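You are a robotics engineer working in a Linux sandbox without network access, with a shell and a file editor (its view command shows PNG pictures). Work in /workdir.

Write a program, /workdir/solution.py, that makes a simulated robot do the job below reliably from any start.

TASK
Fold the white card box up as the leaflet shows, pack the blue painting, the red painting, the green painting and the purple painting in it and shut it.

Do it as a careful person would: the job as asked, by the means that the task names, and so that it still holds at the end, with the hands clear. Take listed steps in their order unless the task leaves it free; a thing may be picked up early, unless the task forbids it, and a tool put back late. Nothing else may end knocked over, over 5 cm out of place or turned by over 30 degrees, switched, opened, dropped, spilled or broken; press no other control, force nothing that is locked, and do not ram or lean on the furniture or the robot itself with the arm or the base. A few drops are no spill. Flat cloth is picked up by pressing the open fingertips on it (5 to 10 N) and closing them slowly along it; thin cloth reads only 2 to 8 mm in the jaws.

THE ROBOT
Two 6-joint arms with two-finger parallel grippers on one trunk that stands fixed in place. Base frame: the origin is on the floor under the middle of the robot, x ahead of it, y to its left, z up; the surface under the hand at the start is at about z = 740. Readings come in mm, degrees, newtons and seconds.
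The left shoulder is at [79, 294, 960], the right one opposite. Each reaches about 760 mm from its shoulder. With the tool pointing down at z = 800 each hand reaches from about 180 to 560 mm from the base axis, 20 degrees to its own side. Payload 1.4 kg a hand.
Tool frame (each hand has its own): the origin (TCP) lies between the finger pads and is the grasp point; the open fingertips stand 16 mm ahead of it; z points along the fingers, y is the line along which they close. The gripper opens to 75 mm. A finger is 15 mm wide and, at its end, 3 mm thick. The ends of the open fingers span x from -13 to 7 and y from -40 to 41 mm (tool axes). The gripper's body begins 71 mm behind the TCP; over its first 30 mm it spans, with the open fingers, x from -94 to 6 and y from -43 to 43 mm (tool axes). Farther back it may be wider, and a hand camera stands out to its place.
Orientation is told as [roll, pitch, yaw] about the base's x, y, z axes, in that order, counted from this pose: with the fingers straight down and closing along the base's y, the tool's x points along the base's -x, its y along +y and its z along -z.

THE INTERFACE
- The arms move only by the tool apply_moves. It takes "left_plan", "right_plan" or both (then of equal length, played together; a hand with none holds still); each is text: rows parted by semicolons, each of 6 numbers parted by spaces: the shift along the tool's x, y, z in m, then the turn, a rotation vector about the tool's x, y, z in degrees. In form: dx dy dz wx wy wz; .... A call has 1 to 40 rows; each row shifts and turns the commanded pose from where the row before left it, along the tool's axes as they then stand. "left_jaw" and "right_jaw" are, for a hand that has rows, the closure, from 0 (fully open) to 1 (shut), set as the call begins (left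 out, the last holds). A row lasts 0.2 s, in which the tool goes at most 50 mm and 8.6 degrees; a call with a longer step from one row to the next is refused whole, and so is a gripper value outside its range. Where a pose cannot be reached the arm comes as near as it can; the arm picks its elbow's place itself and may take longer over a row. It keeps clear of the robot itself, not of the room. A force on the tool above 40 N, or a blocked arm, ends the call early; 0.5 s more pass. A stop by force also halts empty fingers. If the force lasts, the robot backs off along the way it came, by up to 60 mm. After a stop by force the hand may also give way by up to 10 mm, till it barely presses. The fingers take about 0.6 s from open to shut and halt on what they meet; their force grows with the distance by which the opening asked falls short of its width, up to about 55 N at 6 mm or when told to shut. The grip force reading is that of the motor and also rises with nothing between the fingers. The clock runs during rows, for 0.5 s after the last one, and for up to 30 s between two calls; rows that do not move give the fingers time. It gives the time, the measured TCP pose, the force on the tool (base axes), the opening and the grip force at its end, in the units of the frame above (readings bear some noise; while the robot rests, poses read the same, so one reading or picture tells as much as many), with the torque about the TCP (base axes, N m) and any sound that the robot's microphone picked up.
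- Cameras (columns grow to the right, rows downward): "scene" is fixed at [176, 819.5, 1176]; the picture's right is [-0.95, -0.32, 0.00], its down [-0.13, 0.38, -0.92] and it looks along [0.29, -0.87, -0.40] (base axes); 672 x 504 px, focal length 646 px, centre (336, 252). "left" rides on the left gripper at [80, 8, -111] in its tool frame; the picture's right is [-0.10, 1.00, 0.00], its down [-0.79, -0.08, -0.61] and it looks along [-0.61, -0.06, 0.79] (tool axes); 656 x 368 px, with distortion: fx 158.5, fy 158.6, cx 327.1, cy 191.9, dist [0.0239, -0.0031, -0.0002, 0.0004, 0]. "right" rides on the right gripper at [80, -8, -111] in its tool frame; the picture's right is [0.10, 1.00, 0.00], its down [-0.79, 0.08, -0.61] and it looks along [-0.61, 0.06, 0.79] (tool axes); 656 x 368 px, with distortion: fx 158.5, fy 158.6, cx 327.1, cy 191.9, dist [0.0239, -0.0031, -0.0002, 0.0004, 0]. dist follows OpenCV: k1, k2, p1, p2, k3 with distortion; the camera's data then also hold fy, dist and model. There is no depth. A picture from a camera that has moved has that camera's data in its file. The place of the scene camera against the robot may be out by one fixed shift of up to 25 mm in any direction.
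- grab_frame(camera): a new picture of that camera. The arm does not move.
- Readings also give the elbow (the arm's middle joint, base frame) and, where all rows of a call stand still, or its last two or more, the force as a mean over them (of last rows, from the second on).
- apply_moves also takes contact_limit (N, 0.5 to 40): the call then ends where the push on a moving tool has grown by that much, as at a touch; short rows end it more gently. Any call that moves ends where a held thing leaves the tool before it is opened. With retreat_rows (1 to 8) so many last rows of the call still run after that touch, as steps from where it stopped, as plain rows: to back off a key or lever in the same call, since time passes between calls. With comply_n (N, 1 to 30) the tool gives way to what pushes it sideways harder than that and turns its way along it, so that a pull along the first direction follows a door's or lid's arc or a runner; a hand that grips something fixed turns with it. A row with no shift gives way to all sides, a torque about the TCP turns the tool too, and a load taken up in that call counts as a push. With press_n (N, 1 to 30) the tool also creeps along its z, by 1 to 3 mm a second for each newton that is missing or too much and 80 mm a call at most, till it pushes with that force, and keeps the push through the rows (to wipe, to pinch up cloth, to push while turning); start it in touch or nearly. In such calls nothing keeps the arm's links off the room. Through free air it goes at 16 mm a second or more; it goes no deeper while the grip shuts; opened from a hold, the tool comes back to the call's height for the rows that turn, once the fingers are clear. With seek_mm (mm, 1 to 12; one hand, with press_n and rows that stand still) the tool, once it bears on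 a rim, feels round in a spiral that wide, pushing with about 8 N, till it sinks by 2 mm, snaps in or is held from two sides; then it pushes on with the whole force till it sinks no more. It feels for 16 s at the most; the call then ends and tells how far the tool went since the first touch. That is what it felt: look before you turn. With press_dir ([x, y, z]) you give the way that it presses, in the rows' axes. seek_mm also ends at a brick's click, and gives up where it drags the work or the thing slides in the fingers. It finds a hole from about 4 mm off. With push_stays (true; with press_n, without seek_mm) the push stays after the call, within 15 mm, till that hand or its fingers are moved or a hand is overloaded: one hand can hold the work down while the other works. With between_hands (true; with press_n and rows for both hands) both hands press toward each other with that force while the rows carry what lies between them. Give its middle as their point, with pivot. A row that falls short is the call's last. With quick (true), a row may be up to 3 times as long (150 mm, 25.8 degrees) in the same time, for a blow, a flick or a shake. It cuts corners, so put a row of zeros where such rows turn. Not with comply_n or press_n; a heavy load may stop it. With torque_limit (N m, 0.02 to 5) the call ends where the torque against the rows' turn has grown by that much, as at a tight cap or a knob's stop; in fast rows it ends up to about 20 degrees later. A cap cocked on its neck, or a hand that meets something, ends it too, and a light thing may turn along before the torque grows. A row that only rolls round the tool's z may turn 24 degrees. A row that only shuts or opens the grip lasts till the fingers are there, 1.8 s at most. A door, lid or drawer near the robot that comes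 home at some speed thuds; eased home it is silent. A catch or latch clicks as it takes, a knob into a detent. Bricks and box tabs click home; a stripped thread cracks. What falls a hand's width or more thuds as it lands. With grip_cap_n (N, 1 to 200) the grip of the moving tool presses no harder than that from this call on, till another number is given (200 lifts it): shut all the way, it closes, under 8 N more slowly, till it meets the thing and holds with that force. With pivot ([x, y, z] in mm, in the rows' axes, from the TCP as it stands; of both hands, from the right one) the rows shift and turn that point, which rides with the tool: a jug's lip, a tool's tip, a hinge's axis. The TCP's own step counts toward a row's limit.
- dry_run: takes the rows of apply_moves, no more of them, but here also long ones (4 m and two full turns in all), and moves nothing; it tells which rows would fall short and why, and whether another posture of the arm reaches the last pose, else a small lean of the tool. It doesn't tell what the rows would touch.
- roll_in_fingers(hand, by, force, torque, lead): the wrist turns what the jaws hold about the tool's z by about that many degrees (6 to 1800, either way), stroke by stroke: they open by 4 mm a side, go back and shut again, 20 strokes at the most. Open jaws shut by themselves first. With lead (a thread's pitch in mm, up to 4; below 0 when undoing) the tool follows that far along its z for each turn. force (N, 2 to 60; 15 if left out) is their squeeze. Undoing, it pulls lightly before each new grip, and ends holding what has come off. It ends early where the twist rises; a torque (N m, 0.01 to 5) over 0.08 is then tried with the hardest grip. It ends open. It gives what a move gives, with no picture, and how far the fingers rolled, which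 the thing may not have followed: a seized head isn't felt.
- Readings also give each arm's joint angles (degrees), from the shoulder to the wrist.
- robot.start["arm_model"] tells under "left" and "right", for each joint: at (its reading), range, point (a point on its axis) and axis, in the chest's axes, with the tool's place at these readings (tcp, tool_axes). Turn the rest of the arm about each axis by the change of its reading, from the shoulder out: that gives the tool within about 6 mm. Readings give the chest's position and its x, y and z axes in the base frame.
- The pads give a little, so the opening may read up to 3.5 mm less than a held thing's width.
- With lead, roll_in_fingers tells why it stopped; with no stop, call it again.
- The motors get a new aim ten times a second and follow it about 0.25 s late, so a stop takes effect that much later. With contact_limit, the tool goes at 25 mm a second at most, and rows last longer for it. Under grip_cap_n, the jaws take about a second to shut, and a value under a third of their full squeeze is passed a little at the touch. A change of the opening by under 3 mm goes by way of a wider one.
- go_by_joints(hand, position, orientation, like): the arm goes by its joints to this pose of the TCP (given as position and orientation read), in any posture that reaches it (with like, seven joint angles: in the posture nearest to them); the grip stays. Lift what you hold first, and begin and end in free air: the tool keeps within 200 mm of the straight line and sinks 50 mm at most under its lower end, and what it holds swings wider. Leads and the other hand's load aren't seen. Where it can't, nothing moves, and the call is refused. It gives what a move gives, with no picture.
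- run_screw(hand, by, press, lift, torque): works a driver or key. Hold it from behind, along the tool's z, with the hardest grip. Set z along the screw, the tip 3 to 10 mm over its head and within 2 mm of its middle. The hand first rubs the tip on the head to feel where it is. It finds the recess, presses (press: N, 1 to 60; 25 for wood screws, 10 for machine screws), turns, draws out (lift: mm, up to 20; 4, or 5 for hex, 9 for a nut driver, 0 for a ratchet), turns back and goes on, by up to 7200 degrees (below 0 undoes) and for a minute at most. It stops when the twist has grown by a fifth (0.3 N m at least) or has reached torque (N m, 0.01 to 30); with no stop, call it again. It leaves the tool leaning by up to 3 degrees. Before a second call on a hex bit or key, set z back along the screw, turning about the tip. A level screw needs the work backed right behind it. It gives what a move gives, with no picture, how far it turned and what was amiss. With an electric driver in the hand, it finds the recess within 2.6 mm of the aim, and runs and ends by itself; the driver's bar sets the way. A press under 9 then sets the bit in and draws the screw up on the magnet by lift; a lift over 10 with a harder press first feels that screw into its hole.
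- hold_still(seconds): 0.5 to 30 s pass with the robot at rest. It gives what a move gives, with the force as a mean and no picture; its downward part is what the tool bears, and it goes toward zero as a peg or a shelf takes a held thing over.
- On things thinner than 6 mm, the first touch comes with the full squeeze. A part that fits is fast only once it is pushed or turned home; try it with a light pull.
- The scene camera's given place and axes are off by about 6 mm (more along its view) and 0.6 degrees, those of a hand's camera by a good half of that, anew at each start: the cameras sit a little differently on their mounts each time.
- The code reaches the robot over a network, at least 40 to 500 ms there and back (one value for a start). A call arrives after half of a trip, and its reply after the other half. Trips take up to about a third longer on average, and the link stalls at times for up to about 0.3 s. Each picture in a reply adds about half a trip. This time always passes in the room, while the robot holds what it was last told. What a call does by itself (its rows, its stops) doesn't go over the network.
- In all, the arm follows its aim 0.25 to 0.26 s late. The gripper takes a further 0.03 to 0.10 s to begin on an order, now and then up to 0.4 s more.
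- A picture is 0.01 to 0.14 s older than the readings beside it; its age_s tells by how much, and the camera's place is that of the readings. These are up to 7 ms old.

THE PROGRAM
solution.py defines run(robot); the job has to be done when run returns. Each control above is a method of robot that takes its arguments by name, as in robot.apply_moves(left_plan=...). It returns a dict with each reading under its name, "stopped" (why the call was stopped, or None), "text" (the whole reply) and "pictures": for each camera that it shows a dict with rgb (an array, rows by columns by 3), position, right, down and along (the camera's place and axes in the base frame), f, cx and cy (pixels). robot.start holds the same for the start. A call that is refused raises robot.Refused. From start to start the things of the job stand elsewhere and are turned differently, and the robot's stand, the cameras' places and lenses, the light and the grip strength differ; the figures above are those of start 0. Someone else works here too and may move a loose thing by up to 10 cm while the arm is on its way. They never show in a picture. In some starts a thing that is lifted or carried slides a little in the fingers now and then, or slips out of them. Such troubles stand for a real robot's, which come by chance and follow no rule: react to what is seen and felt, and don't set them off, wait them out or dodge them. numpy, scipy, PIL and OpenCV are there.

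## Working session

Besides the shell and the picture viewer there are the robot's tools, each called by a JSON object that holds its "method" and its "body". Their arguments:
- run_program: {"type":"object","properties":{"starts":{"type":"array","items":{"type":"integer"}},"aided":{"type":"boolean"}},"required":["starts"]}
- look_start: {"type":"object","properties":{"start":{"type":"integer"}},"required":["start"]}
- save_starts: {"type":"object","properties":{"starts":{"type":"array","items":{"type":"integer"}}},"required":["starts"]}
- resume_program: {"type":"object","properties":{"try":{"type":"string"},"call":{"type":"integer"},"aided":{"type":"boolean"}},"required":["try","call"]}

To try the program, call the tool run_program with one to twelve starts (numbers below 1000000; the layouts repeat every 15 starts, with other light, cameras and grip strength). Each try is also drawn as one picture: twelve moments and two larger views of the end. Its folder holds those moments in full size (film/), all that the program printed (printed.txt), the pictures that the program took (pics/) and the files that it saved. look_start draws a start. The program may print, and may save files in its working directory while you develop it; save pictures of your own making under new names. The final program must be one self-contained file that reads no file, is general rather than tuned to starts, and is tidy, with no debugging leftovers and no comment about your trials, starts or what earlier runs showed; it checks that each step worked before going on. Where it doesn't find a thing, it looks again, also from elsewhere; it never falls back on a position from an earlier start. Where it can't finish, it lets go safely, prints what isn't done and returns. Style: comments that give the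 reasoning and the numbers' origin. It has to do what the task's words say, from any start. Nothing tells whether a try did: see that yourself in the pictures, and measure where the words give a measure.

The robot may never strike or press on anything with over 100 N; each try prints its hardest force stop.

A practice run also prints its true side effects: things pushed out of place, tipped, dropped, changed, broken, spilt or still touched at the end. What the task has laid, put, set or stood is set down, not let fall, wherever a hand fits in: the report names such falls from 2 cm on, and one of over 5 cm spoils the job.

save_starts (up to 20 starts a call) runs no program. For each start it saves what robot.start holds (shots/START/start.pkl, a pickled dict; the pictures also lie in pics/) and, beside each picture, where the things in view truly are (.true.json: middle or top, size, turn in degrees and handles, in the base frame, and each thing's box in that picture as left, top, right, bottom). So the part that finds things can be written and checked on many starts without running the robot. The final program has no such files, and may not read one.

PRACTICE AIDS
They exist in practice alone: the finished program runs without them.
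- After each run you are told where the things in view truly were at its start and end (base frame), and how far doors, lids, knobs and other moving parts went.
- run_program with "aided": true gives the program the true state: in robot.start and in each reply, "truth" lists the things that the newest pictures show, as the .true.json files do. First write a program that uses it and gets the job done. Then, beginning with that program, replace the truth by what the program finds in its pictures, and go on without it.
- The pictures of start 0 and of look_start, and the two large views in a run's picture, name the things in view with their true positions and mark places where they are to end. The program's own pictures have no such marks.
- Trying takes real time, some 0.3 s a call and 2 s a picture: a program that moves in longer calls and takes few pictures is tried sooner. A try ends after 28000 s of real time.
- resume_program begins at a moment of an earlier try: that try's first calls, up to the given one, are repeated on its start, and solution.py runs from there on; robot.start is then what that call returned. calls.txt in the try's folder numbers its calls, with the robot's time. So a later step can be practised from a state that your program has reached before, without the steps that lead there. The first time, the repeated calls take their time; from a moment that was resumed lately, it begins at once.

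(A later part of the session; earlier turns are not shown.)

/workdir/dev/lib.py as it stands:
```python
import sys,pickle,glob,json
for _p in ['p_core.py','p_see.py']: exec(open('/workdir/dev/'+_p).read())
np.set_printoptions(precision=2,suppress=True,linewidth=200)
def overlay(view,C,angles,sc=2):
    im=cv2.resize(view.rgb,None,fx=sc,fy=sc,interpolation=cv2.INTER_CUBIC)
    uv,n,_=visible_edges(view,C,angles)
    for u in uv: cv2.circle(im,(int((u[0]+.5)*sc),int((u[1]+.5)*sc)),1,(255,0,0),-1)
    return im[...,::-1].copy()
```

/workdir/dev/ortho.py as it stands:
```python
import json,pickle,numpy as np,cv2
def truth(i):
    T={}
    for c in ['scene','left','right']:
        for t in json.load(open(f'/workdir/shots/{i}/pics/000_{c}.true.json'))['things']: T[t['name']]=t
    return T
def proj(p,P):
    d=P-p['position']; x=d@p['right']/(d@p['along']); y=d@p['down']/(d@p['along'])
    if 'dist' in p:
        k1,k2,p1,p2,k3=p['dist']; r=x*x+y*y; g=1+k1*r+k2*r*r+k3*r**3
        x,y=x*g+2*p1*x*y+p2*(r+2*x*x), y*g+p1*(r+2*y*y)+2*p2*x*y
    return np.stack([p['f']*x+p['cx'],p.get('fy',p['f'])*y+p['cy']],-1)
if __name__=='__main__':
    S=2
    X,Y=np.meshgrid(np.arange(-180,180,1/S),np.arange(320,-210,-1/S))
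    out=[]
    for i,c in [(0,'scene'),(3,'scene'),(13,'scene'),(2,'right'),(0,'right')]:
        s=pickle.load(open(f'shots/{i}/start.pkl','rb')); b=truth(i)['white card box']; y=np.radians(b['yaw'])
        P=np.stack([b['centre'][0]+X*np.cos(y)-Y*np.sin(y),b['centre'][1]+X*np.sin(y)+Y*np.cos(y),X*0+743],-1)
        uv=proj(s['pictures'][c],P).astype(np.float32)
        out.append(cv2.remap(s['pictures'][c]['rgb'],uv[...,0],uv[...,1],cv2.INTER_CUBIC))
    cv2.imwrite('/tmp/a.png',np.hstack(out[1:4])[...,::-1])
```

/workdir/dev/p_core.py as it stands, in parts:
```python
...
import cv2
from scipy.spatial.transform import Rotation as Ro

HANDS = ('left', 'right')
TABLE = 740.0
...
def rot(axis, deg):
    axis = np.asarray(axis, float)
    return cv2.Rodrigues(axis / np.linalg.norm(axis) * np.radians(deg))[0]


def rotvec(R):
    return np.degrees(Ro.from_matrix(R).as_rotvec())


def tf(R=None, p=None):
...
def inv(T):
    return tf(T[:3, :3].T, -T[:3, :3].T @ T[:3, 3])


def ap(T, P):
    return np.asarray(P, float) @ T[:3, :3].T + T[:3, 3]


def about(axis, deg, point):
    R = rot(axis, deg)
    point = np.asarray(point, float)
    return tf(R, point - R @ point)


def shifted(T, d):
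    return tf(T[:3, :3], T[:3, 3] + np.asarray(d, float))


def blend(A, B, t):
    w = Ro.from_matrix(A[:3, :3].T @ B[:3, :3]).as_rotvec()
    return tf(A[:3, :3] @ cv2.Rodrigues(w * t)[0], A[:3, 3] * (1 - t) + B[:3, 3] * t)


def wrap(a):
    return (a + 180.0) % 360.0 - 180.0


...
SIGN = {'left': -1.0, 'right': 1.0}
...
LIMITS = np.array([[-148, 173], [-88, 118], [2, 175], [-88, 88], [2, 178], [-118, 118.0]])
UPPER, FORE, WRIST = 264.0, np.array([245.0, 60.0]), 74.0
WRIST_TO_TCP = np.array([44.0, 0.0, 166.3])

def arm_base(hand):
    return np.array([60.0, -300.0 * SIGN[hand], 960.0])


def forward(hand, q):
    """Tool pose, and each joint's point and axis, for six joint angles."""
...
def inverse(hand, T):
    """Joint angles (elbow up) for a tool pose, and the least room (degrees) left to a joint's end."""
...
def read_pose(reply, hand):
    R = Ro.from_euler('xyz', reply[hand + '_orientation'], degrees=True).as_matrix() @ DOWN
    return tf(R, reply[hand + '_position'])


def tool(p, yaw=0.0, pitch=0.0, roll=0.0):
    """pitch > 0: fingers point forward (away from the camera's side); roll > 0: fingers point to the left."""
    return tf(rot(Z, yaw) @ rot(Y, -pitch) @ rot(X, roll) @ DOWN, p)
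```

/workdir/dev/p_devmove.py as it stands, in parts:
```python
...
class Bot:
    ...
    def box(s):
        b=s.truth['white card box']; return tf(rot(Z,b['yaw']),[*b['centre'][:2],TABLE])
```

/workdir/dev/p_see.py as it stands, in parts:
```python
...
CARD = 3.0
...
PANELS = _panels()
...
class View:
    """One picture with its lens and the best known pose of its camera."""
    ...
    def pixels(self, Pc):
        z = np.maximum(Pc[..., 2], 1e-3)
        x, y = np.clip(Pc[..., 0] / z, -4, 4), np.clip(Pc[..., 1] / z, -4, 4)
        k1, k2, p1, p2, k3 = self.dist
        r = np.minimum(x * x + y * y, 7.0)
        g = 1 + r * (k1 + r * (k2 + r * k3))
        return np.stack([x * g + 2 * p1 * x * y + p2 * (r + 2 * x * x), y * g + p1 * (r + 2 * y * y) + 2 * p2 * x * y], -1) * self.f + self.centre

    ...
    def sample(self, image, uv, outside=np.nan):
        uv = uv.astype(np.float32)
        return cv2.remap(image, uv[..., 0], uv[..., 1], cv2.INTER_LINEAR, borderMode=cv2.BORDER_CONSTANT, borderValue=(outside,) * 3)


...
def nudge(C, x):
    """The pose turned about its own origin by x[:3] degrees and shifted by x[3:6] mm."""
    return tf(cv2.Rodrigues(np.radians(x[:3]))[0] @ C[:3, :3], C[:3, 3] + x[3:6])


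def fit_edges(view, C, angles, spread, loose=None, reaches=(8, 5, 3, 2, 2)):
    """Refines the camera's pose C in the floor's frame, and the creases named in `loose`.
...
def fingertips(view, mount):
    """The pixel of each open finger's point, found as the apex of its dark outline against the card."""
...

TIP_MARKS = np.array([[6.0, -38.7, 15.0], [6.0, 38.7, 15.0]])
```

```bash
cd /workdir
python3 - <<'E'
s=open('/workdir/dev/p_core.py').read()
s=s.replace("WRIST_TO_TCP = np.array([44.0, 0.0, 166.3])","TIP = 15.5\nWRIST_TO_TIP = np.array([44.0, 0.0, 166.3 + TIP])").replace("WRIST_TO_TCP","WRIST_TO_TIP")
s=s.replace("    return tf(R, reply[hand + '_position'])","    return tf(R, reply[hand + '_position'] + TIP * R[:, 2])")
open('/workdir/dev/p_core.py','w').write(s)
s=open('/workdir/dev/p_see.py').read()
s=s.replace("TIP_MARKS = np.array([[6.0, -38.7, 15.0], [6.0, 38.7, 15.0]])","TIP_MARKS = np.array([[6.0, -39.2, -0.3], [6.0, 39.2, -0.3]])")
s+='''

def from_above(view, middle, half, scale, height):
    """The picture laid on a level plane: rows run along the base's x, columns along its y."""
    t = np.arange(-half, half + 1e-6, scale)
    P = np.stack(np.broadcast_arrays(middle[0] + t[:, None], middle[1] + t[None], height), -1)
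    Pc = ap(inv(view.pose), P)
    uv = view.pixels(Pc)
    seen = (Pc[..., 2] > 0.37 * np.hypot(Pc[..., 0], Pc[..., 1])) & (view.sample(view.black, uv, 1) == 0)
    return view.sample(view.rgb, uv, 0).astype(np.float32), seen, P


def match_blank(view, middle, span, yaws, scale=4.0):
    """The flat blank's best place near `middle`, by its white against the bench, and a score up to 1."""
    reach = 320
    rgb, seen, _ = from_above(view, middle, span + reach, scale, TABLE + CARD)
    white = np.clip((rgb[..., 2] / (rgb[..., 0] + 1) - 0.74) / 0.08, -1, 1)
    white[(rgb.min(2) < 0.7 * rgb.max(2)) | (rgb[..., 2] < 0.4 * view.level)] = -1
    white = (white * seen).astype(np.float32)
    best = (-1.0, None)
    for yaw in yaws:
        R = rot(Z, yaw)[:2, :2]
        shape = np.zeros((int(2 * reach / scale) + 1,) * 2, np.uint8)
        for panel in PANELS.values():
            cv2.fillPoly(shape, [np.round((np.array(panel[3]) @ R.T + reach)[:, ::-1] / scale * 16).astype(np.int32)], 1, shift=4)
        band = np.ones((int(48 / scale) + 1,) * 2, np.uint8)
        template = 2.0 * shape - cv2.dilate(shape, band) - 0.6 * cv2.erode(shape, band)
        scores = cv2.matchTemplate(white, template.astype(np.float32), cv2.TM_CCORR) / np.abs(template).sum()
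        _, score, _, (col, row) = cv2.minMaxLoc(scores)
        if score > best[0]:
            best = (score, tf(rot(Z, yaw), [middle[0] - span + row * scale, middle[1] - span + col * scale, TABLE]))
    return best


def share(support, names=None):
    hit, count = np.sum([support[n] for n in names or support], 0)
    return hit / (count + 1e-9), hit


def yaw_of(B):
    return np.degrees(np.arctan2(B[1, 0], B[0, 0]))
'''
open('/workdir/dev/p_see.py','w').write(s)
E
cat > dev/p_arm.py <<'E'


# ---------------------------------------------------------------- the arms

STIFFNESS = np.array([80, 80, 80, 10, 10, 10]) * np.pi / 180
DEAD_BAND = np.array([0.28, 0.68, 0.55, 0.38, 0.4, 0.38])
BACKLASH = np.array([0.125, 0.03, 0.02, 0.03, 0.04, 0.03])
SAG = np.array([0, 0.04, 0.1, 0.4, 0.5, 0.5])
PLAY = np.array([0, 0, 0, 0.06, 0.06, 0.06])


class Trouble(Exception):
    """A step of the job did not work."""


def jacobian(hand, q):
    T, points, axes = forward(hand, q)
    return np.vstack([np.cross(axes, T[:3, 3] - points).T * np.pi / 180, axes.T])


def weight_torque(hand, q):
    T, P, A = forward(hand, q)
    masses = np.array([0, 1.5, 1.0, 0.45, 0.4, 0.8])
    centres = np.array([P[0], (P[1] + P[2]) / 2, (P[2] + P[3]) / 2, (P[3] + P[4]) / 2, P[4], ap(T, [-35, 0, -105])])
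    lever = np.cumsum((masses[:, None] * centres)[::-1], 0)[::-1] - np.cumsum(masses[::-1])[::-1, None] * P
    return -9.81e-3 * (A[:, 0] * lever[:, 1] - A[:, 1] * lever[:, 0])


class Arm:
    """What is known of one arm: its calibration, what it was told and where it has got to."""

    def __init__(self, hand, start):
        self.hand = hand
        self.errors = np.zeros(12)
        self.local = np.eye(4)
        self.told = read_pose(start, hand)
        self.mount = inv(self.told) @ View(start['pictures'][hand]).given
        self.band, self.bias, self.trim = DEAD_BAND.copy(), np.zeros(6), np.zeros(6)
        self.way, self.slack, self.push = np.zeros(6), np.zeros(6), np.zeros(3)
        self.q = inverse(hand, self.told)[0]
        self.read(start)
        self.aim = self.q.copy()

    def read(self, reply):
        q = inverse(self.hand, read_pose(reply, self.hand))[0]
        self.slack = np.clip(self.slack + (q - self.q) / 0.25, -1, 1)
        self.q = q
        self.force = np.array(reply[self.hand + '_wrist_force'], float)
        self.width = reply[self.hand + '_gripper_width']

    def give(self, q, slack):
        torque = weight_torque(self.hand, q)
        return SAG * torque + PLAY * np.tanh(torque / 0.1) - BACKLASH * slack

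    def stand(self, errors):
        base = tf(None, arm_base(self.hand))
        return nudge(base, errors[6:]) @ inv(base)

    def model(self, links, errors):
        return self.stand(errors) @ forward(self.hand, links + errors[:6])[0]

    @property
    def links(self):
        return self.q + self.give(self.q, self.slack)

    @property
    def pose(self):
        return self.local @ self.model(self.links, self.errors)

    @property
    def goal(self):
        return self.pose_at(self.aim)

    def pose_at(self, q):
        return self.local @ self.model(q + self.give(q, self.way), self.errors)

    def joints(self, G):
        """The joint readings at which the fingertips truly are at G, and the room left to the joints' ends."""
        q, room = inverse(self.hand, inv(self.local @ self.stand(self.errors)) @ G)
        q = q - self.errors[:6]
        q = q - self.give(q, self.way)
        return q, min(room, (q - LIMITS[:, 0]).min(), (LIMITS[:, 1] - q).min())

    def order(self, q, push):
        """The pose to command so that the joints come to rest at q while the fingertips exert `push`."""
        self.way = np.clip(self.way + (q - self.aim) / 0.12, -1, 1)
        self.aim, self.push = q, push
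        lean = jacobian(self.hand, q)[:3].T @ push * (0.18 / np.pi) / STIFFNESS
        q = np.clip(q + self.band * self.way + self.bias + self.trim + lean, LIMITS[:, 0] + 1.5, LIMITS[:, 1] - 1.5)
        q[2] = max(q[2], 24.0)
        return forward(self.hand, q)[0]

    def learn(self):
        """After a long free move, what is left of the error tunes the friction and weight terms."""
        error = np.clip(self.aim - self.q + self.trim, -0.6, 0.6)
        self.band = np.clip(self.band + 0.12 * error * self.way, 0.6 * DEAD_BAND, 1.6 * DEAD_BAND)
        self.bias = np.clip(self.bias + 0.2 * error, -0.8, 0.8)


def row(A, B):
    D = inv(A @ tf(None, -TIP * Z)) @ B @ tf(None, -TIP * Z)
    return D[:3, 3], rotvec(D[:3, :3])


class Rig:
    """Both arms, moved in true poses of the point between their fingertips."""

    def __init__(self, robot):
        self.robot = robot
        self.arms = {hand: Arm(hand, robot.start) for hand in HANDS}
        self.heard = ''

    def __getitem__(self, hand):
        return self.arms[hand]

    def play(self, plans, jaws=None, **options):
        """Runs lists of (joint angles, push), one for each row; True if nothing stopped them."""
        count = max(len(plan) for plan in plans.values())
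        orders = {h: [self[h].told] + [self[h].order(*plan[min(i, len(plan) - 1)]) for i in range(count)] for h, plan in plans.items()}
        steps = []
        for i in range(count):
            n = int(np.ceil(max(max(np.linalg.norm(d) / 48, np.linalg.norm(w) / 8.3, 1e-6) for d, w in (row(*o[i:i + 2]) for o in orders.values()))))
            steps += [{h: blend(o[i], o[i + 1], (k + 1) / n) for h, o in orders.items()} for k in range(n)]
        for first in range(0, len(steps), 40):
            call = dict(options)
            for hand in plans:
                poses = [self[hand].told] + [step[hand] for step in steps[first:first + 40]]
                call[hand + '_plan'] = ';'.join('%.6f %.6f %.6f %.4f %.4f %.4f' % (*d / 1000, *w) for d, w in map(row, poses, poses[1:]))
                self[hand].told = poses[-1]
                if jaws and hand in jaws:
                    call[hand + '_jaw'] = float(np.clip(1 - jaws[hand] / 75.0, 0, 1))
            reply = self.robot.apply_moves(**call)
            self.heard += reply['text']
            for arm in self.arms.values():
                arm.read(reply)
            note(self, plans, reply)
            if reply['stopped'] or 'out of reach' in reply['text']:
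                for hand in plans:
                    arm = self[hand]
                    arm.told, arm.aim, arm.push, arm.way = read_pose(reply, hand), arm.q.copy(), np.zeros(3), np.zeros(6)
                return False
        return True

    def move(self, paths, jaws=None, mm=10.0, deg=5.0, rest=0, **options):
        """Straight lines through each hand's waypoints: poses, or pairs of a pose and the push there."""
        paths = {h: [w if isinstance(w, tuple) else (w, np.zeros(3)) for w in (p if isinstance(p, list) else [p])] for h, p in paths.items()}
        plans = {h: [] for h in paths}
        here = {h: (self[h].goal, self[h].push) for h in paths}
        for i in range(max(len(p) for p in paths.values())):
            there = {h: p[min(i, len(p) - 1)] for h, p in paths.items()}
            n = int(np.ceil(max(max(np.linalg.norm(there[h][0][:3, 3] - here[h][0][:3, 3]) / mm, 1e-6,
                                    np.linalg.norm(rotvec(here[h][0][:3, :3].T @ there[h][0][:3, :3])) / deg,
                                    np.linalg.norm(there[h][1] - here[h][1]) / 2.5) for h in paths)))
            for h in paths:
                for t in np.arange(1, n + 1) / n:
                    q, room = self[h].joints(blend(here[h][0], there[h][0], t))
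                    check(h, q, room)
                    plans[h].append((q, here[h][1] * (1 - t) + np.asarray(there[h][1]) * t))
            here = there
        return self.play({h: plan + plan[-1:] * rest for h, plan in plans.items()}, jaws, **options)

    def fly(self, goals, jaws=None, over=None):
        """Through free air by the joints; with `over`, by way of that height above both ends."""
        legs = {}
        for hand, G in goals.items():
            arm = self[hand]
            arm.trim = np.zeros(6)
            ends = [arm.goal, G]
            if over:
                ends[1:1] = [shifted(T, Z * max(0.0, over - T[2, 3])) for T in ends]
            legs[hand] = [arm.aim] + [arm.joints(T)[0] for T in ends[1:]]
            check(hand, *arm.joints(G))
        plans = {hand: [] for hand in goals}
        for i in range(3 if over else 1):
            n = int(np.ceil(max(np.max(np.abs(leg[i + 1] - leg[i]) / [4, 4, 5, 7, 7, 8]) for leg in legs.values()))) + 1
            for hand, leg in legs.items():
                ease = [1 - (1 - t) ** 1.4 if i == (2 if over else 0) else t for t in np.arange(1, n + 1) / n]
                plans[hand] += [(leg[i] + (leg[i + 1] - leg[i]) * t, np.zeros(3)) for t in ease]
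        done = self.play(plans, jaws)
        if done:
            for hand in goals:
                self[hand].learn()
        return done

    def settle(self, *hands, within=1.0, tries=4):
        """Works off the error that friction has left, in free air."""
        for _ in range(tries):
            off = [h for h in hands if np.linalg.norm(self[h].pose[:3, 3] - self[h].goal[:3, 3]) > within]
            if not off:
                break
            for hand in off:
                arm = self[hand]
                error = arm.aim - arm.q
                wrong = np.abs(error) * np.linalg.norm(jacobian(hand, arm.q)[:3], axis=0) > 0.45 * within
                turned = wrong & (error * arm.way < 0)
                arm.trim = np.clip(arm.trim + np.where(turned, -0.25 * arm.band * np.sign(error), 0.8 * error * wrong), -1.5, 1.5)
                arm.way = np.where(wrong, np.sign(error), arm.way)
            self.play({h: [(self[h].aim, self[h].push)] for h in off})

    def look(self, camera):
        view = View(self.robot.grab_frame(camera=camera)['pictures'][camera])
        if camera in HANDS:
            view.pose = self[camera].pose @ self[camera].mount
        shot(self, camera, view)
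        return view
E
cat > dev/p_cal.py <<'E'


# ---------------------------------------------------------------- calibration

def find_blank(views):
    """The flat blank's rough place from whichever of these pictures shows it best."""
    best = (0.0, None)
    for view in views:
        score, B = match_blank(view, (450, 0), 260, np.arange(0, 360, 6), scale=8.0)
        score, B = match_blank(view, B[:2, 3], 16, yaw_of(B) + np.arange(-6, 6.1, 1.5))
        C, _, support, _ = fit_edges(view, inv(B) @ view.pose, {}, np.diag([2, 2, 2, 12, 12, 12.0]) ** 2, reaches=(10, 7, 4, 2))
        fraction, hits = share(support)
        if fraction > 0.6 and hits * fraction > best[0]:
            best = (hits * fraction, B)
    return best[1]


def solve_arms(rig, B, sightings):
    """Both arms' errors and the blank's place, from each hand's poses as seen against the blank."""
    spread = np.tile([1.0, 1.0, 1.0, 3, 3, 3, 0.4, 0.4, 0.4, 8, 8, 4], 2)

    def place(x):
        return nudge(B, np.array([0, 0, x[24], x[25], x[26], 0]))

    def misses(x):
        out = [x[:24] / spread, x[24:] / 100]
        for hand, links, seen in sightings:
            k = 12 * HANDS.index(hand)
            T, S = rig[hand].model(links, x[k:k + 12]), place(x) @ seen
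            out += [(T[:3, 3] - S[:3, 3]) / 0.6, rotvec(T[:3, :3] @ S[:3, :3].T) / 0.15]
        return np.concatenate(out)
    start = np.r_[rig['left'].errors, rig['right'].errors, 0, 0, 0]
    x = least_squares(misses, start, max_nfev=6).x
    fit = least_squares(misses, x, loss='soft_l1', f_scale=2.0, max_nfev=6)
    rig['left'].errors, rig['right'].errors = fit.x[:12], fit.x[12:24]
    return place(fit.x), np.abs(fit.fun[27:]).reshape(-1, 6).max(1)


def calibrate(rig, B):
    """Each hand looks at the flat blank from several postures; returns the blank's place."""
    sightings = []
    for hand in HANDS:
        arm, s = rig[hand], SIGN[hand]
        rig.fly({h: PARK[h] for h in HANDS if h != hand}, {h: 75 for h in HANDS})
        middle = ap(B, [0, 10, 0])
        heading = np.degrees(np.arctan2(*(middle - arm_base(hand))[1::-1]))
        marks, seen = [], []
        for k, (ahead, aside, height, turn, pitch, roll) in enumerate(SURVEY):
            R = rot(Z, heading)
            G = nearest_reachable(arm, tf(R @ tool([0, 0, 0], s * turn, pitch, s * roll)[:3, :3], middle + R @ [ahead, s * aside, height]))
            rig.fly({hand: G})
            view = rig.look(hand)
            marks.append(fingertips(view, arm.mount))
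            guess = B
            if k == 0:
                guess = match_blank(view, B[:2, 3], 60, yaw_of(B) + np.arange(-12, 12.1, 2))[1]
            C, _, support, _ = fit_edges(view, inv(guess) @ view.pose, {}, np.diag([3, 3, 3, 10, 10, 10.0]) ** 2, reaches=(16, 12, 8, 5, 3, 2, 2))
            say('survey', hand, k, share(support), marks[-1] is not None)
            if share(support)[0] > 0.7 and share(support)[1] > 50:
                seen.append((arm.links, C))
                B = solve_arms(rig, B, sightings + [(hand, links, C @ inv(arm.mount)) for links, C in seen])[0]
        marks = [m for m in marks if m is not None]
        if len(marks) < 2 or len(seen) < 4:
            raise Trouble('the blank was not seen well enough')
        rays = view.rays(np.median(marks, 0)) @ arm.mount[:3, :3].T
        across = [np.eye(3) - np.outer(r, r) / (r @ r) for r in rays]
        arm.mount[:3, 3] = np.linalg.solve(sum(across), sum(A @ mark for A, mark in zip(across, TIP_MARKS)))
        sightings += [(hand, links, C @ inv(arm.mount)) for links, C in seen]
        B, misses = solve_arms(rig, B, sightings)
        say('cal', hand, arm.errors, arm.mount[:3, 3], misses, B[:3, 3], yaw_of(B), arm.band, arm.bias)
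    return B


def nearest_reachable(arm, G, room=5.0):
    """G, drawn toward the arm and leant outward until the joints have room."""
    out = (G[:3, 3] - arm_base(arm.hand)) * [1, 1, 0]
    out /= np.linalg.norm(out)
    for k in range(25):
        T = shifted(about(np.cross(out, Z), 2.0 * k, G[:3, 3]) @ G, -2.0 * k * out)
        if arm.joints(T)[1] >= room:
            break
    return T


PARK = {hand: tool([300, -330 * SIGN[hand], 900], 20 * SIGN[hand]) for hand in HANDS}
SURVEY = [(-20, 0, 140, 0, 0, 0), (10, -70, 70, -70, 0, 0), (-40, -90, 60, -20, -5, 25), (-50, 0, 60, 0, -15, 0),
          (-10, 90, 60, 30, 0, -25), (10, 40, 70, 75, 5, 0), (50, 0, 80, 0, 22, 0)]
E
cat > dev/p_dev.py <<'E'

import pickle, os
np.set_printoptions(precision=1, suppress=True, linewidth=250)
LOG = open('log.txt', 'w')
DEV = {'n': 0, 'truth': {}, 'calls': 0, 'tag': '', 'quiet': False}
def say(*a):
    print(*[round(x, 2) if isinstance(x, float) else x for x in a], file=LOG, flush=True)
class Spy:
    def __init__(s, robot):
        s.r = robot; s.start = robot.start; s.Refused = robot.Refused; s.keep(robot.start)
    def keep(s, r):
        for t in r.get('truth', []) or []: DEV['truth'][t['name'].replace('white card box ', '')] = t
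        DEV['fresh'] = [t['name'].replace('white card box ', '') for t in r.get('truth', []) or []]
        if 'left_position' in r: DEV['last'] = {k: v for k, v in r.items() if k not in ('pictures', 'truth')}
    def __getattr__(s, k):
        def f(**kw):
            r = getattr(s.r, k)(**kw); DEV['calls'] += 1; s.keep(r)
            if k == 'grab_frame': DEV['pic'] = r['pictures'][kw['camera']]
            return r
        return f
TRUE_NAME = {'front wall': 'front', 'wall top': 'top', 'inner wall': 'inner', 'back wall': 'back', 'lid': 'lid', 'lid flap': 'flap'}
for _s, _t in (('left', 'L'), ('right', 'R')):
    TRUE_NAME.update({_s + ' side': 'side' + _t, _s + ' front ear': 'ear' + _t, _s + ' back ear': 'heel' + _t, _s + ' lid wing': 'wing' + _t})
def true_angles():
    return {TRUE_NAME[k]: t['now'] for k, t in DEV['truth'].items() if 'now' in t and k in TRUE_NAME}
def true_box():
    b = DEV['truth']['white card box']; return tf(rot(Z, b['yaw']), [*b['centre'][:2], TABLE])
def truth_line():
    if 'white card box' not in DEV['truth']: return ''
    b = DEV['truth']['white card box']; fresh = [TRUE_NAME.get(k) for k in DEV['fresh']]
    return ' '.join('%s%s=%.0f' % (k, '' if k in fresh else '?', v) for k, v in true_angles().items() if abs(v) > 1.5) + ' box(%.0f %.0f %.0f y%.0f t%.0f)' % (*b['centre'], b['yaw'], b['tilt'])
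def note(rig, plans, reply):
    extra = [l for l in reply['text'].split('\n') if not l.startswith(('time_s', 'left_', 'right_', 'left joints', 'right joints', 'chest'))]
    if not DEV['quiet']:
        Bi = inv(DEV['job'].B if 'job' in DEV and DEV['job'].B is not None else DEV.get('B', np.eye(4)))
        say('#%d' % DEV['calls'], DEV['tag'], *['%s%s e%s F%s w%.0f' % (h[0], ap(Bi, rig[h].pose[:3, 3]), Bi[:3, :3] @ (rig[h].pose[:3, 3] - rig[h].goal[:3, 3]), np.round(Bi[:3, :3] @ rig[h].force).astype(int), rig[h].width) for h in plans], truth_line())
    if extra: say('   TEXT #%d' % DEV['calls'], extra)
def check(hand, q, room):
    if room < 0 and DEV.get('warned') != DEV['calls']:
        DEV['warned'] = DEV['calls']; say('   REACH', hand, q, room)
def shot(rig, camera, view):
    job = DEV.get('job')
    pickle.dump(dict(pic=DEV['pic'], cam=camera, pose=view.pose, tag=DEV['tag'], truth=dict(DEV['truth']), ang=true_angles(), fresh=[TRUE_NAME.get(k) for k in DEV['fresh']],
                     B=job.B if job else DEV.get('B'), est=dict(job.angles) if job else None, tips={h: rig[h].pose for h in HANDS}, widths={h: rig[h].width for h in HANDS}), open('snap_%03d.pkl' % DEV['calls'], 'wb'))
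    if not DEV['quiet']: say('#%d look' % DEV['calls'], camera, truth_line())
def save_state(rig, name, **more):
    pickle.dump(dict(arms={h: rig[h].__dict__ for h in HANDS}, truth=DEV['truth'], calls=DEV['calls'], **more), open('state_%s.pkl' % name, 'wb'))
    say('== STATE', name, 'after call', DEV['calls'])
def load_state(robot, path):
    d = pickle.load(open(path, 'rb')); rig = Rig.__new__(Rig); rig.robot = robot; rig.heard = ''; rig.arms = {}
    for h in HANDS:
        rig.arms[h] = Arm.__new__(Arm); rig.arms[h].__dict__.update(d['arms'][h])
    DEV['truth'] = {**d['truth'], **DEV['truth']}; DEV['calls'] = d['calls']
    return rig, d
E
sed -i 's/^from scipy.spatial.transform import Rotation as Ro/from scipy.optimize import least_squares\nfrom scipy.spatial.transform import Rotation as Ro/' dev/p_core.py
sed -i "s/\['p_core.py','p_see.py'\]/['p_core.py','p_see.py','p_arm.py','p_cal.py']/" dev/lib.py
cat > /tmp/t.py <<'E'
exec(open('/workdir/dev/lib.py').read())
from ortho import truth
import time
for i in range(15):
    s=pickle.load(open(f'shots/{i}/start.pkl','rb')); b=truth(i)['white card box']; t=time.time(); o=[]
    for c in ['scene','left','right']:
        B=find_blank([View(s['pictures'][c])]); o.append(None if B is None else np.r_[B[:2,3]-b['centre'][:2],wrap(yaw_of(B)-b['yaw'])].round().astype(int).tolist())
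    print(i,o,round(time.time()-t,1))
E
cd /workdir; PYTHONPATH=dev python3 /tmp/t.py
```

```text
Traceback (most recent call last):
  File "/tmp/t.py", line 1, in <module>
    exec(open('/workdir/dev/lib.py').read())
    ~~~~^^^^^^^^^^^^^^^^^^^^^^^^^^^^^^^^^^^^
  File "<string>", line 2, in <module>
  File "<string>", line 2, in <module>
ModuleNotFoundError: No module named 'cv2'
```

```bash
cd /workdir; sed -i "1s/.*/import sys,pickle,glob,json; sys.path.insert(0,'\/workdir\/dev')/" dev/lib.py; python3 /tmp/t.py
```

```text
0 [[4, -51, -1], [28, -3, 0], [-8, -7, 2]] 0.3
1 [[-10, -16, 0], [-10, 8, 4], None] 0.3
2 [[0, 1, 0], [4, -23, 3], [12, 1, 0]] 0.3
3 [[15, 35, 2], [-9, 11, 4], [-9, -17, -1]] 0.3
4 [[28, -49, 1], [4, -1, -2], [-48, -21, -3]] 0.3
5 [[9, 18, 0], [-15, -2, 0], [-3, 6, -4]] 0.3
6 [[-1, 44, -2], [-37, 0, -4], None] 0.3
7 [[13, -31, 0], [5, -15, 0], [13, 13, 2]] 0.3
8 [[9, 50, 2], [-7, 2, 1], [-7, 26, 6]] 0.3
9 [[24, 9, 0], [-8, 13, 1], [-8, 5, 1]] 0.3
10 [[1, -18, 0], [5, -26, 2], [21, -14, 0]] 0.3
11 [[19, 1, -2], [-17, -11, 2], [35, 9, 0]] 0.3
12 [[13, 23, 0], [21, -9, 3], [9, 19, 3]] 0.3
13 [[13, 51, 1], [13, -5, 3], [-23, -1, 0]] 0.3
14 [[13, 37, 1], [-11, 13, -4], [9, 1, 2]] 0.3
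```

```bash
cd /workdir; python3 - <<'E'
s=open('dev/p_cal.py').read()
s=s.replace("""            best = (hits * fraction, B)
    return best[1]
""","""            best = (hits * fraction, level_pose(view.pose, C))
    return best[1]


def level_pose(camera, C):
    \"\"\"The pose on the bench of a frame in which the camera stands at C.\"\"\"
    R = rot(Z, yaw_of(camera @ inv(C)))
    return tf(R, [*(camera[:3, 3] - R @ C[:3, 3])[:2], TABLE])
""")
open('dev/p_cal.py','w').write(s)
E
cat > dev/e4.py <<'E'

def run(robot):
    robot=Spy(robot); rig=Rig(robot)
    B=find_blank([View(p) for p in robot.start['pictures'].values()])
    DEV['quiet']=True
    B=calibrate(rig,B); DEV['B']=B; DEV['quiet']=False
    rig.fly(PARK)
    save_state(rig,'cal',B=B)
    W=B@tf(rot(Z,90))
    def at(p,yaw=0,pitch=0,roll=0,off=(0,0,0)):
        T=tf(W[:3,:3]@tool(p,yaw,pitch,roll)[:3,:3],ap(B,p)); return T@tf(None,-np.array(off,float))
    L,R='left','right'
    DEV['tag']='hold'
    rig.fly({L:at([-40,0,25],-80,15),R:at([150,0,25],0,0,20,(0,-15,0))},{L:40,R:30},over=830); rig.settle(L,R)
    rig.move({L:at([-40,0,10],-80,15)},mm=5); 
    rig.move({L:(at([-40,0,3],-80,15),-8*Z)},mm=3,rest=1); rig.look(L)
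    DEV['tag']='down'
    S=lambda x,z:at([x,0,z],0,0,20,(0,-15,0))
    rig.move({R:S(143,8)},mm=5); rig.settle(R)
    rig.move({R:(S(143,0),-0.7*Z)},mm=3,rest=1); rig.look(R); rig.look(L)
    bx=B[:3,0]
    DEV['tag']='in'
    rig.move({R:(S(134.6,0),-0.7*Z-0.5*bx)},mm=3,rest=1)
    rig.move({R:(S(134.6,0),-0.3*Z-2*bx)},mm=3,rest=1)
    DEV['tag']='lift'
    for th in [5,10,20,30,40]:
        c,s=np.cos(np.radians(th)),np.sin(np.radians(th))
        rig.move({R:(S(91.5+43*c,43*s),0.5*Z-2*bx)},mm=3,rest=1)
    rig.look('scene'); rig.look(L)
    for x in [115,105,95,85,75]:
        rig.move({R:S(x,24)},mm=4,rest=1)
    rig.look('scene'); rig.look(L)
    DEV['tag']='back'
    for x in [85,95,110]:
        rig.move({R:S(x,24)},mm=4,rest=1)
    rig.move({R:S(110,70)}); robot.hold_still(seconds=5); rig.look(L); rig.look('scene')
E
cat > dev/mk.sh <<'E'
#!/bin/bash
cd /workdir/dev; cat p_core.py p_see.py p_arm.py p_cal.py p_dev.py "$@" > ../solution.py; python3 -m py_compile ../solution.py
E
dev/mk.sh e4.py
```

```text
(no output)
```

{"method": "run_program", "body": {"starts": [13], "aided": true}}

```text
start 13: the program ran to its end; ended at 102 s after 69 calls; force stops 0; side effects: art box is still touched; picture: runs/007_start13/film.png
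truly, at the start (base frame, mm): white card box middle [405.0, -11.0, 741.0], turned -105.0 degrees; blue painting middle [413.0, 195.0, 748.0], turned -118.0 degrees; white card box inside top [407.0, -11.0, 743.0], turned -105.0 degrees; red painting middle [397.0, -276.0, 748.0], turned 41.0 degrees; green painting middle [638.0, 208.0, 748.0], turned 61.0 degrees; purple painting middle [588.0, -276.0, 748.0], turned 140.0 degrees; white card box left front ear middle [345.0, 122.0, 741.0], turned to -0.0 degrees (shut 90.0, open 0.0); white card box wall top middle [294.0, 19.0, 741.0], turned to -0.0 degrees (shut 90.0, open 0.0); white card box inner wall middle [270.0, 25.0, 741.0], turned to 0.0 degrees (shut 90.0, open 0.0); white card box front wall middle [318.0, 12.0, 741.0], turned to -0.0 degrees (shut 90.0, open 0.0); white card box left side middle [435.0, 98.0, 741.0], turned to 0.0 degrees (shut 90.0, open 0.0); white card box right front ear middle [287.0, -96.0, 741.0], turned to -0.0 degrees (shut 90.0, open 0.0); white card box right side middle [376.0, -120.0, 741.0], turned to 0.0 degrees (shut 90.0, open 0.0); white card box left back ear middle [522.0, 75.0, 741.0], turned to 0.0 degrees (shut 90.0, open 0.0); white card box right back ear middle [463.0, -143.0, 741.0], turned to 0.0 degrees (shut 90.0, open 0.0); white card box back wall middle [493.0, -34.0, 741.0], turned to -0.0 degrees (shut 90.0, open 0.0)
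truly, at the end (base frame, mm): white card box middle [406.0, -11.0, 741.0], turned -105.0 degrees; blue painting middle [413.0, 195.0, 748.0], turned -118.0 degrees; white card box inside top [407.0, -11.0, 743.0], turned -105.0 degrees; red painting middle [397.0, -276.0, 748.0], turned 41.0 degrees; green painting middle [638.0, 208.0, 748.0], turned 61.0 degrees; purple painting middle [588.0, -276.0, 748.0], turned 140.0 degrees; white card box left side middle [435.0, 98.0, 741.0], turned to 0.0 degrees (shut 90.0, open 0.0); white card box right side middle [376.0, -120.0, 742.0], turned to 0.0 degrees (shut 90.0, open 0.0); white card box front wall middle [318.0, 12.0, 742.0], turned to 0.0 degrees (shut 90.0, open 0.0); white card box back wall middle [493.0, -34.0, 741.0], turned to 0.0 degrees (shut 90.0, open 0.0); white card box left front ear middle [345.0, 122.0, 742.0], turned to -0.0 degrees (shut 90.0, open 0.0); white card box left back ear middle [522.0, 75.0, 742.0], turned to 0.0 degrees (shut 90.0, open 0.0); white card box wall top middle [294.0, 19.0, 742.0], turned to -0.0 degrees (shut 90.0, open 0.0); white card box right back ear middle [463.0, -143.0, 742.0], turned to 0.0 degrees (shut 90.0, open 0.0); white card box right front ear middle [287.0, -96.0, 742.0], turned to -0.0 degrees (shut 90.0, open 0.0); white card box inner wall middle [270.0, 25.0, 742.0], turned to -0.0 degrees (shut 90.0, open 0.0)
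truly, parts that move: white card box left front ear turns from 90 (shut) to 0 (open) degrees: -0 at the start, -0 to -0 on the way, -0 at the end; white card box wall top turns from 90 (shut) to 0 (open) degrees: -0 at the start, -0 to -0 on the way, -0 at the end; white card box inner wall turns from 90 (shut) to 0 (open) degrees: 0 at the start, 0 to 0 on the way, -0 at the end; white card box front wall turns from 90 (shut) to 0 (open) degrees: -0 at the start, -0 to -0 on the way, 0 at the end; white card box left side turns from 90 (shut) to 0 (open) degrees: 0 at the start, 0 to 0 on the way, 0 at the end; white card box right front ear turns from 90 (shut) to 0 (open) degrees: -0 at the start, -0 to -0 on the way, -0 at the end; white card box right side turns from 90 (shut) to 0 (open) degrees: 0 at the start, 0 to 0 on the way, 0 at the end; white card box left back ear turns from 90 (shut) to 0 (open) degrees: 0 at the start, 0 to 0 on the way, 0 at the end
```

```bash
cd /workdir; cut -c1-220 runs/007_start13/log.txt; ls runs/007_start13/pics/*.png | xargs -n1 basename | tr '\n' ' '
```

```text
survey left 0 (np.float64(0.9999999999961391), np.int64(259)) True
survey left 1 (np.float64(0.9888888888833951), np.int64(178)) False
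survey left 2 (np.float64(0.9949748743668595), np.int64(198)) False
survey left 3 (np.float64(0.989010989005555), np.int64(180)) True
survey left 4 (np.float64(0.989847715731016), np.int64(195)) True
survey left 5 (np.float64(0.9887005649661655), np.int64(175)) False
survey left 6 (np.float64(0.9999999999944752), np.int64(181)) True
cal left [ 0.   0.3 -0.4  2.3 -0.3 -3.2  0.3 -1.1 -0.   0.   0.  -2. ] [  76.1    3.8 -125.6] [1.3 2.1 0.8 0.5 0.7 1.2 1.5] [396.6  -9.6 740. ] -104.72 [0.2 0.7 0.4 0.2 0.4 0.3] [ 0.  -0.  -0.1  0.  -0.1  0. ]
survey right 0 (np.float64(0.9852398523948884), np.int64(267)) True
survey right 1 (np.float64(0.9818181818122315), np.int64(162)) True
survey right 2 (np.float64(0.9606741572979738), np.int64(171)) True
survey right 3 (np.float64(0.9953488372046728), np.int64(214)) True
survey right 4 (np.float64(0.9949748743668595), np.int64(198)) True
survey right 5 (np.float64(0.9947089947037318), np.int64(188)) True
survey right 6 (np.float64(0.999999999995025), np.int64(201)) True
cal right [ 0.6 -0.8 -0.1 -1.8  1.1  1.3 -0.2 -0.3  0.1 -5.5  0.9 -0.1] [  81.7   -7.8 -131.2] [1.3 2.1 0.8 0.5 0.7 1.2 1.5 0.7 0.8 0.4 1.2 0.5 1.1 0.4] [403.9  -8.6 740. ] -104.39 [0.2 0.7 0.4 0.3 0.4 0.3] [ 0.  -0.  -0
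#31  l[-303.3 -185.8  160.6] e[-0.9 -0.8  0.5] F[0 2 0] w75 r[339.7 -21.2 162. ] e[ 2.7 -0.7  2. ] F[1 1 0] w75  box(405 -11 741 y-105 t0)
== STATE cal after call 31
#32 hold l[-40.2  -1.7  24.7] e[ 1.3 -2.2 -0.7] F[ 0 -2  1] w40 r[137.6   2.   30.8] e[0.2 1.  0.5] F[0 0 1] w30  box(405 -11 741 y-105 t0)
#33 hold l[-41.   -1.1  25. ] e[-1.2 -0.9 -0.2] F[0 0 0] w40 r[137.9  -0.5  28.6] e[ 0.6 -1.5 -1.7] F[0 0 0] w30  box(405 -11 741 y-105 t0)
#34 hold l[-41.2  -1.5  23.5] e[-1.4 -1.3 -1.7] F[ 0 -1  0] w40 r[137.5  -0.6  29.4] e[ 0.2 -1.3 -0.5] F[ 0  0 -1] w30  box(405 -11 741 y-105 t0)
#35 hold l[-40.5  -0.1  24.4] e[-0.7  0.2 -0.9] F[-1 -2  1] w40 r[134.8   4.3  32. ] e[-1.7  4.8  2.1] F[-1  0  0] w30  box(405 -11 741 y-105 t0)
#36 hold l[-39.7   1.3  28.1] e[0.1 1.7 3.3] F[-1 -1  0] w40 r[135.5   2.   30.4] e[-1.9  1.2  0.4] F[-1  1 -1] w30  box(405 -11 741 y-105 t0)
#37 hold l[-40.8  -0.9   8.5] e[-0.9 -1.  -2. ] F[-1 -2  1] w40  box(405 -11 741 y-105 t0)
#38 hold l[-41.3  -2.9   4.1] e[-1.1 -2.8  1.1] F[ 0 -1 12] w40  box(405 -11 741 y-105 t0)
#39 look left  box(405 -11 741 y-105 t0)
#40 down r[127.5  -0.7  12.7] e[-1.4 -0.6 -0.7] F[ 1 -1  1] w30  box(405 -11 741 y-105 t0)
#41 down r[127.1   2.3  12.5] e[-0.5  3.5 -0.7] F[-2  3 -3] w30  box(405 -11 741 y-105 t0)
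#42 down r[128.2   0.9  12.8] e[ 0.7  2.  -0.4] F[ 0 -1  1] w30  box(405 -11 741 y-105 t0)
#43 down r[127.8  -0.2  12.8] e[-0.8 -0.2 -0.4] F[-1  1  0] w30  box(405 -11 741 y-105 t0)
#44 down r[128.    0.3   7.3] e[-1.   0.4  1.9] F[ 0 -1  5] w30  box(405 -11 741 y-105 t0)
#45 look right  box(405 -11 741 y-105 t0)
#46 look left  box(405 -11 741 y-105 t0)
#47 in r[119.7   0.7   7.5] e[-1.   0.9  2.5] F[ 1 -1  3] w30  box(405 -11 741 y-105 t0)
#48 in r[119.4   0.7   7.6] e[-1.1  0.7  2.5] F[ 3 -1  2] w30  box(405 -11 741 y-105 t0)
#49 lift r[118.1   1.4  10.3] e[-2.2  1.6  1.8] F[1 0 0] w30  box(405 -11 741 y-105 t0)
#50 lift r[110.7   5.2  18.2] e[-9.1  5.3  5.7] F[-1  0 -1] w30  box(405 -11 741 y-105 t0)
#51 lift r[105.7   6.3  25.7] e[-12.1   6.4   5.9] F[-1  1 -1] w30  box(405 -11 741 y-105 t0)
#52 lift r[102.5   6.7  31.8] e[-12.2   6.8   5.2] F[-1 -1 -1] w30  box(405 -11 741 y-105 t0)
#53 lift r[98.2  6.8 38.9] e[-12.2   6.9   6.1] F[ 0 -1 -1] w30  box(405 -11 741 y-105 t0)
#54 look scene  box(406 -11 741 y-105 t0)
#55 look left  box(406 -11 741 y-105 t0)
#56 lift r[97.1  4.7 33.5] e[-3.9  4.9  4.1] F[ 1 -1  1] w30  box(406 -11 741 y-105 t0)
#57 lift r[88.6  1.3 31.6] e[-2.3  1.2  2.5] F[ 1 -1  0] w30  box(406 -11 741 y-105 t0)
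#58 lift r[77.9  1.8 31.8] e[-3.   1.9  2.7] F[ 1 -1 -1] w30  box(406 -11 741 y-105 t0)
#59 lift r[68.8  2.  31. ] e[-2.1  2.1  1.9] F[ 1 -1  0] w30  box(406 -11 741 y-105 t0)
#60 lift r[59.1  1.  31.3] e[-1.9  1.1  2.2] F[ 1 -1  1] w30  box(406 -11 741 y-105 t0)
#61 look scene  box(406 -11 741 y-105 t0)
#62 look left  box(406 -11 741 y-105 t0)
#63 back r[67.4 -0.  29.9] e[-2.6  1.4  1.2] F[-2  0 -1] w30  box(406 -11 741 y-105 t0)
#64 back r[79.4  0.5 28.9] e[-1.6  0.6 -0.2] F[-1  1 -1] w30  box(406 -11 741 y-105 t0)
#65 back r[95.   0.5 29.4] e[-1.   0.6  0.3] F[-1  1 -1] w30  box(406 -11 741 y-105 t0)
#66 back r[93.7  2.4 76.5] e[-2.3  2.5  1.5] F[ 0 -1 -1] w30  box(406 -11 741 y-105 t0)
#68 look left  box(406 -11 741 y-105 t0)
#69 look scene  box(406 -11 741 y-105 t0)
000_left.png 000_right.png 000_scene.png 004_left.png 006_left.png 009_left.png 011_left.png 014_left.png 016_left.png 019_left.png 023_right.png 025_right.png 028_right.png 030_right.png 033_right.png 035_right.png 038_right.png 049_left.png 056_right.png 057_left.png 066_scene.png 067_left.png 074_scene.png 075_left.png 083_left.png 084_scene.png 
```

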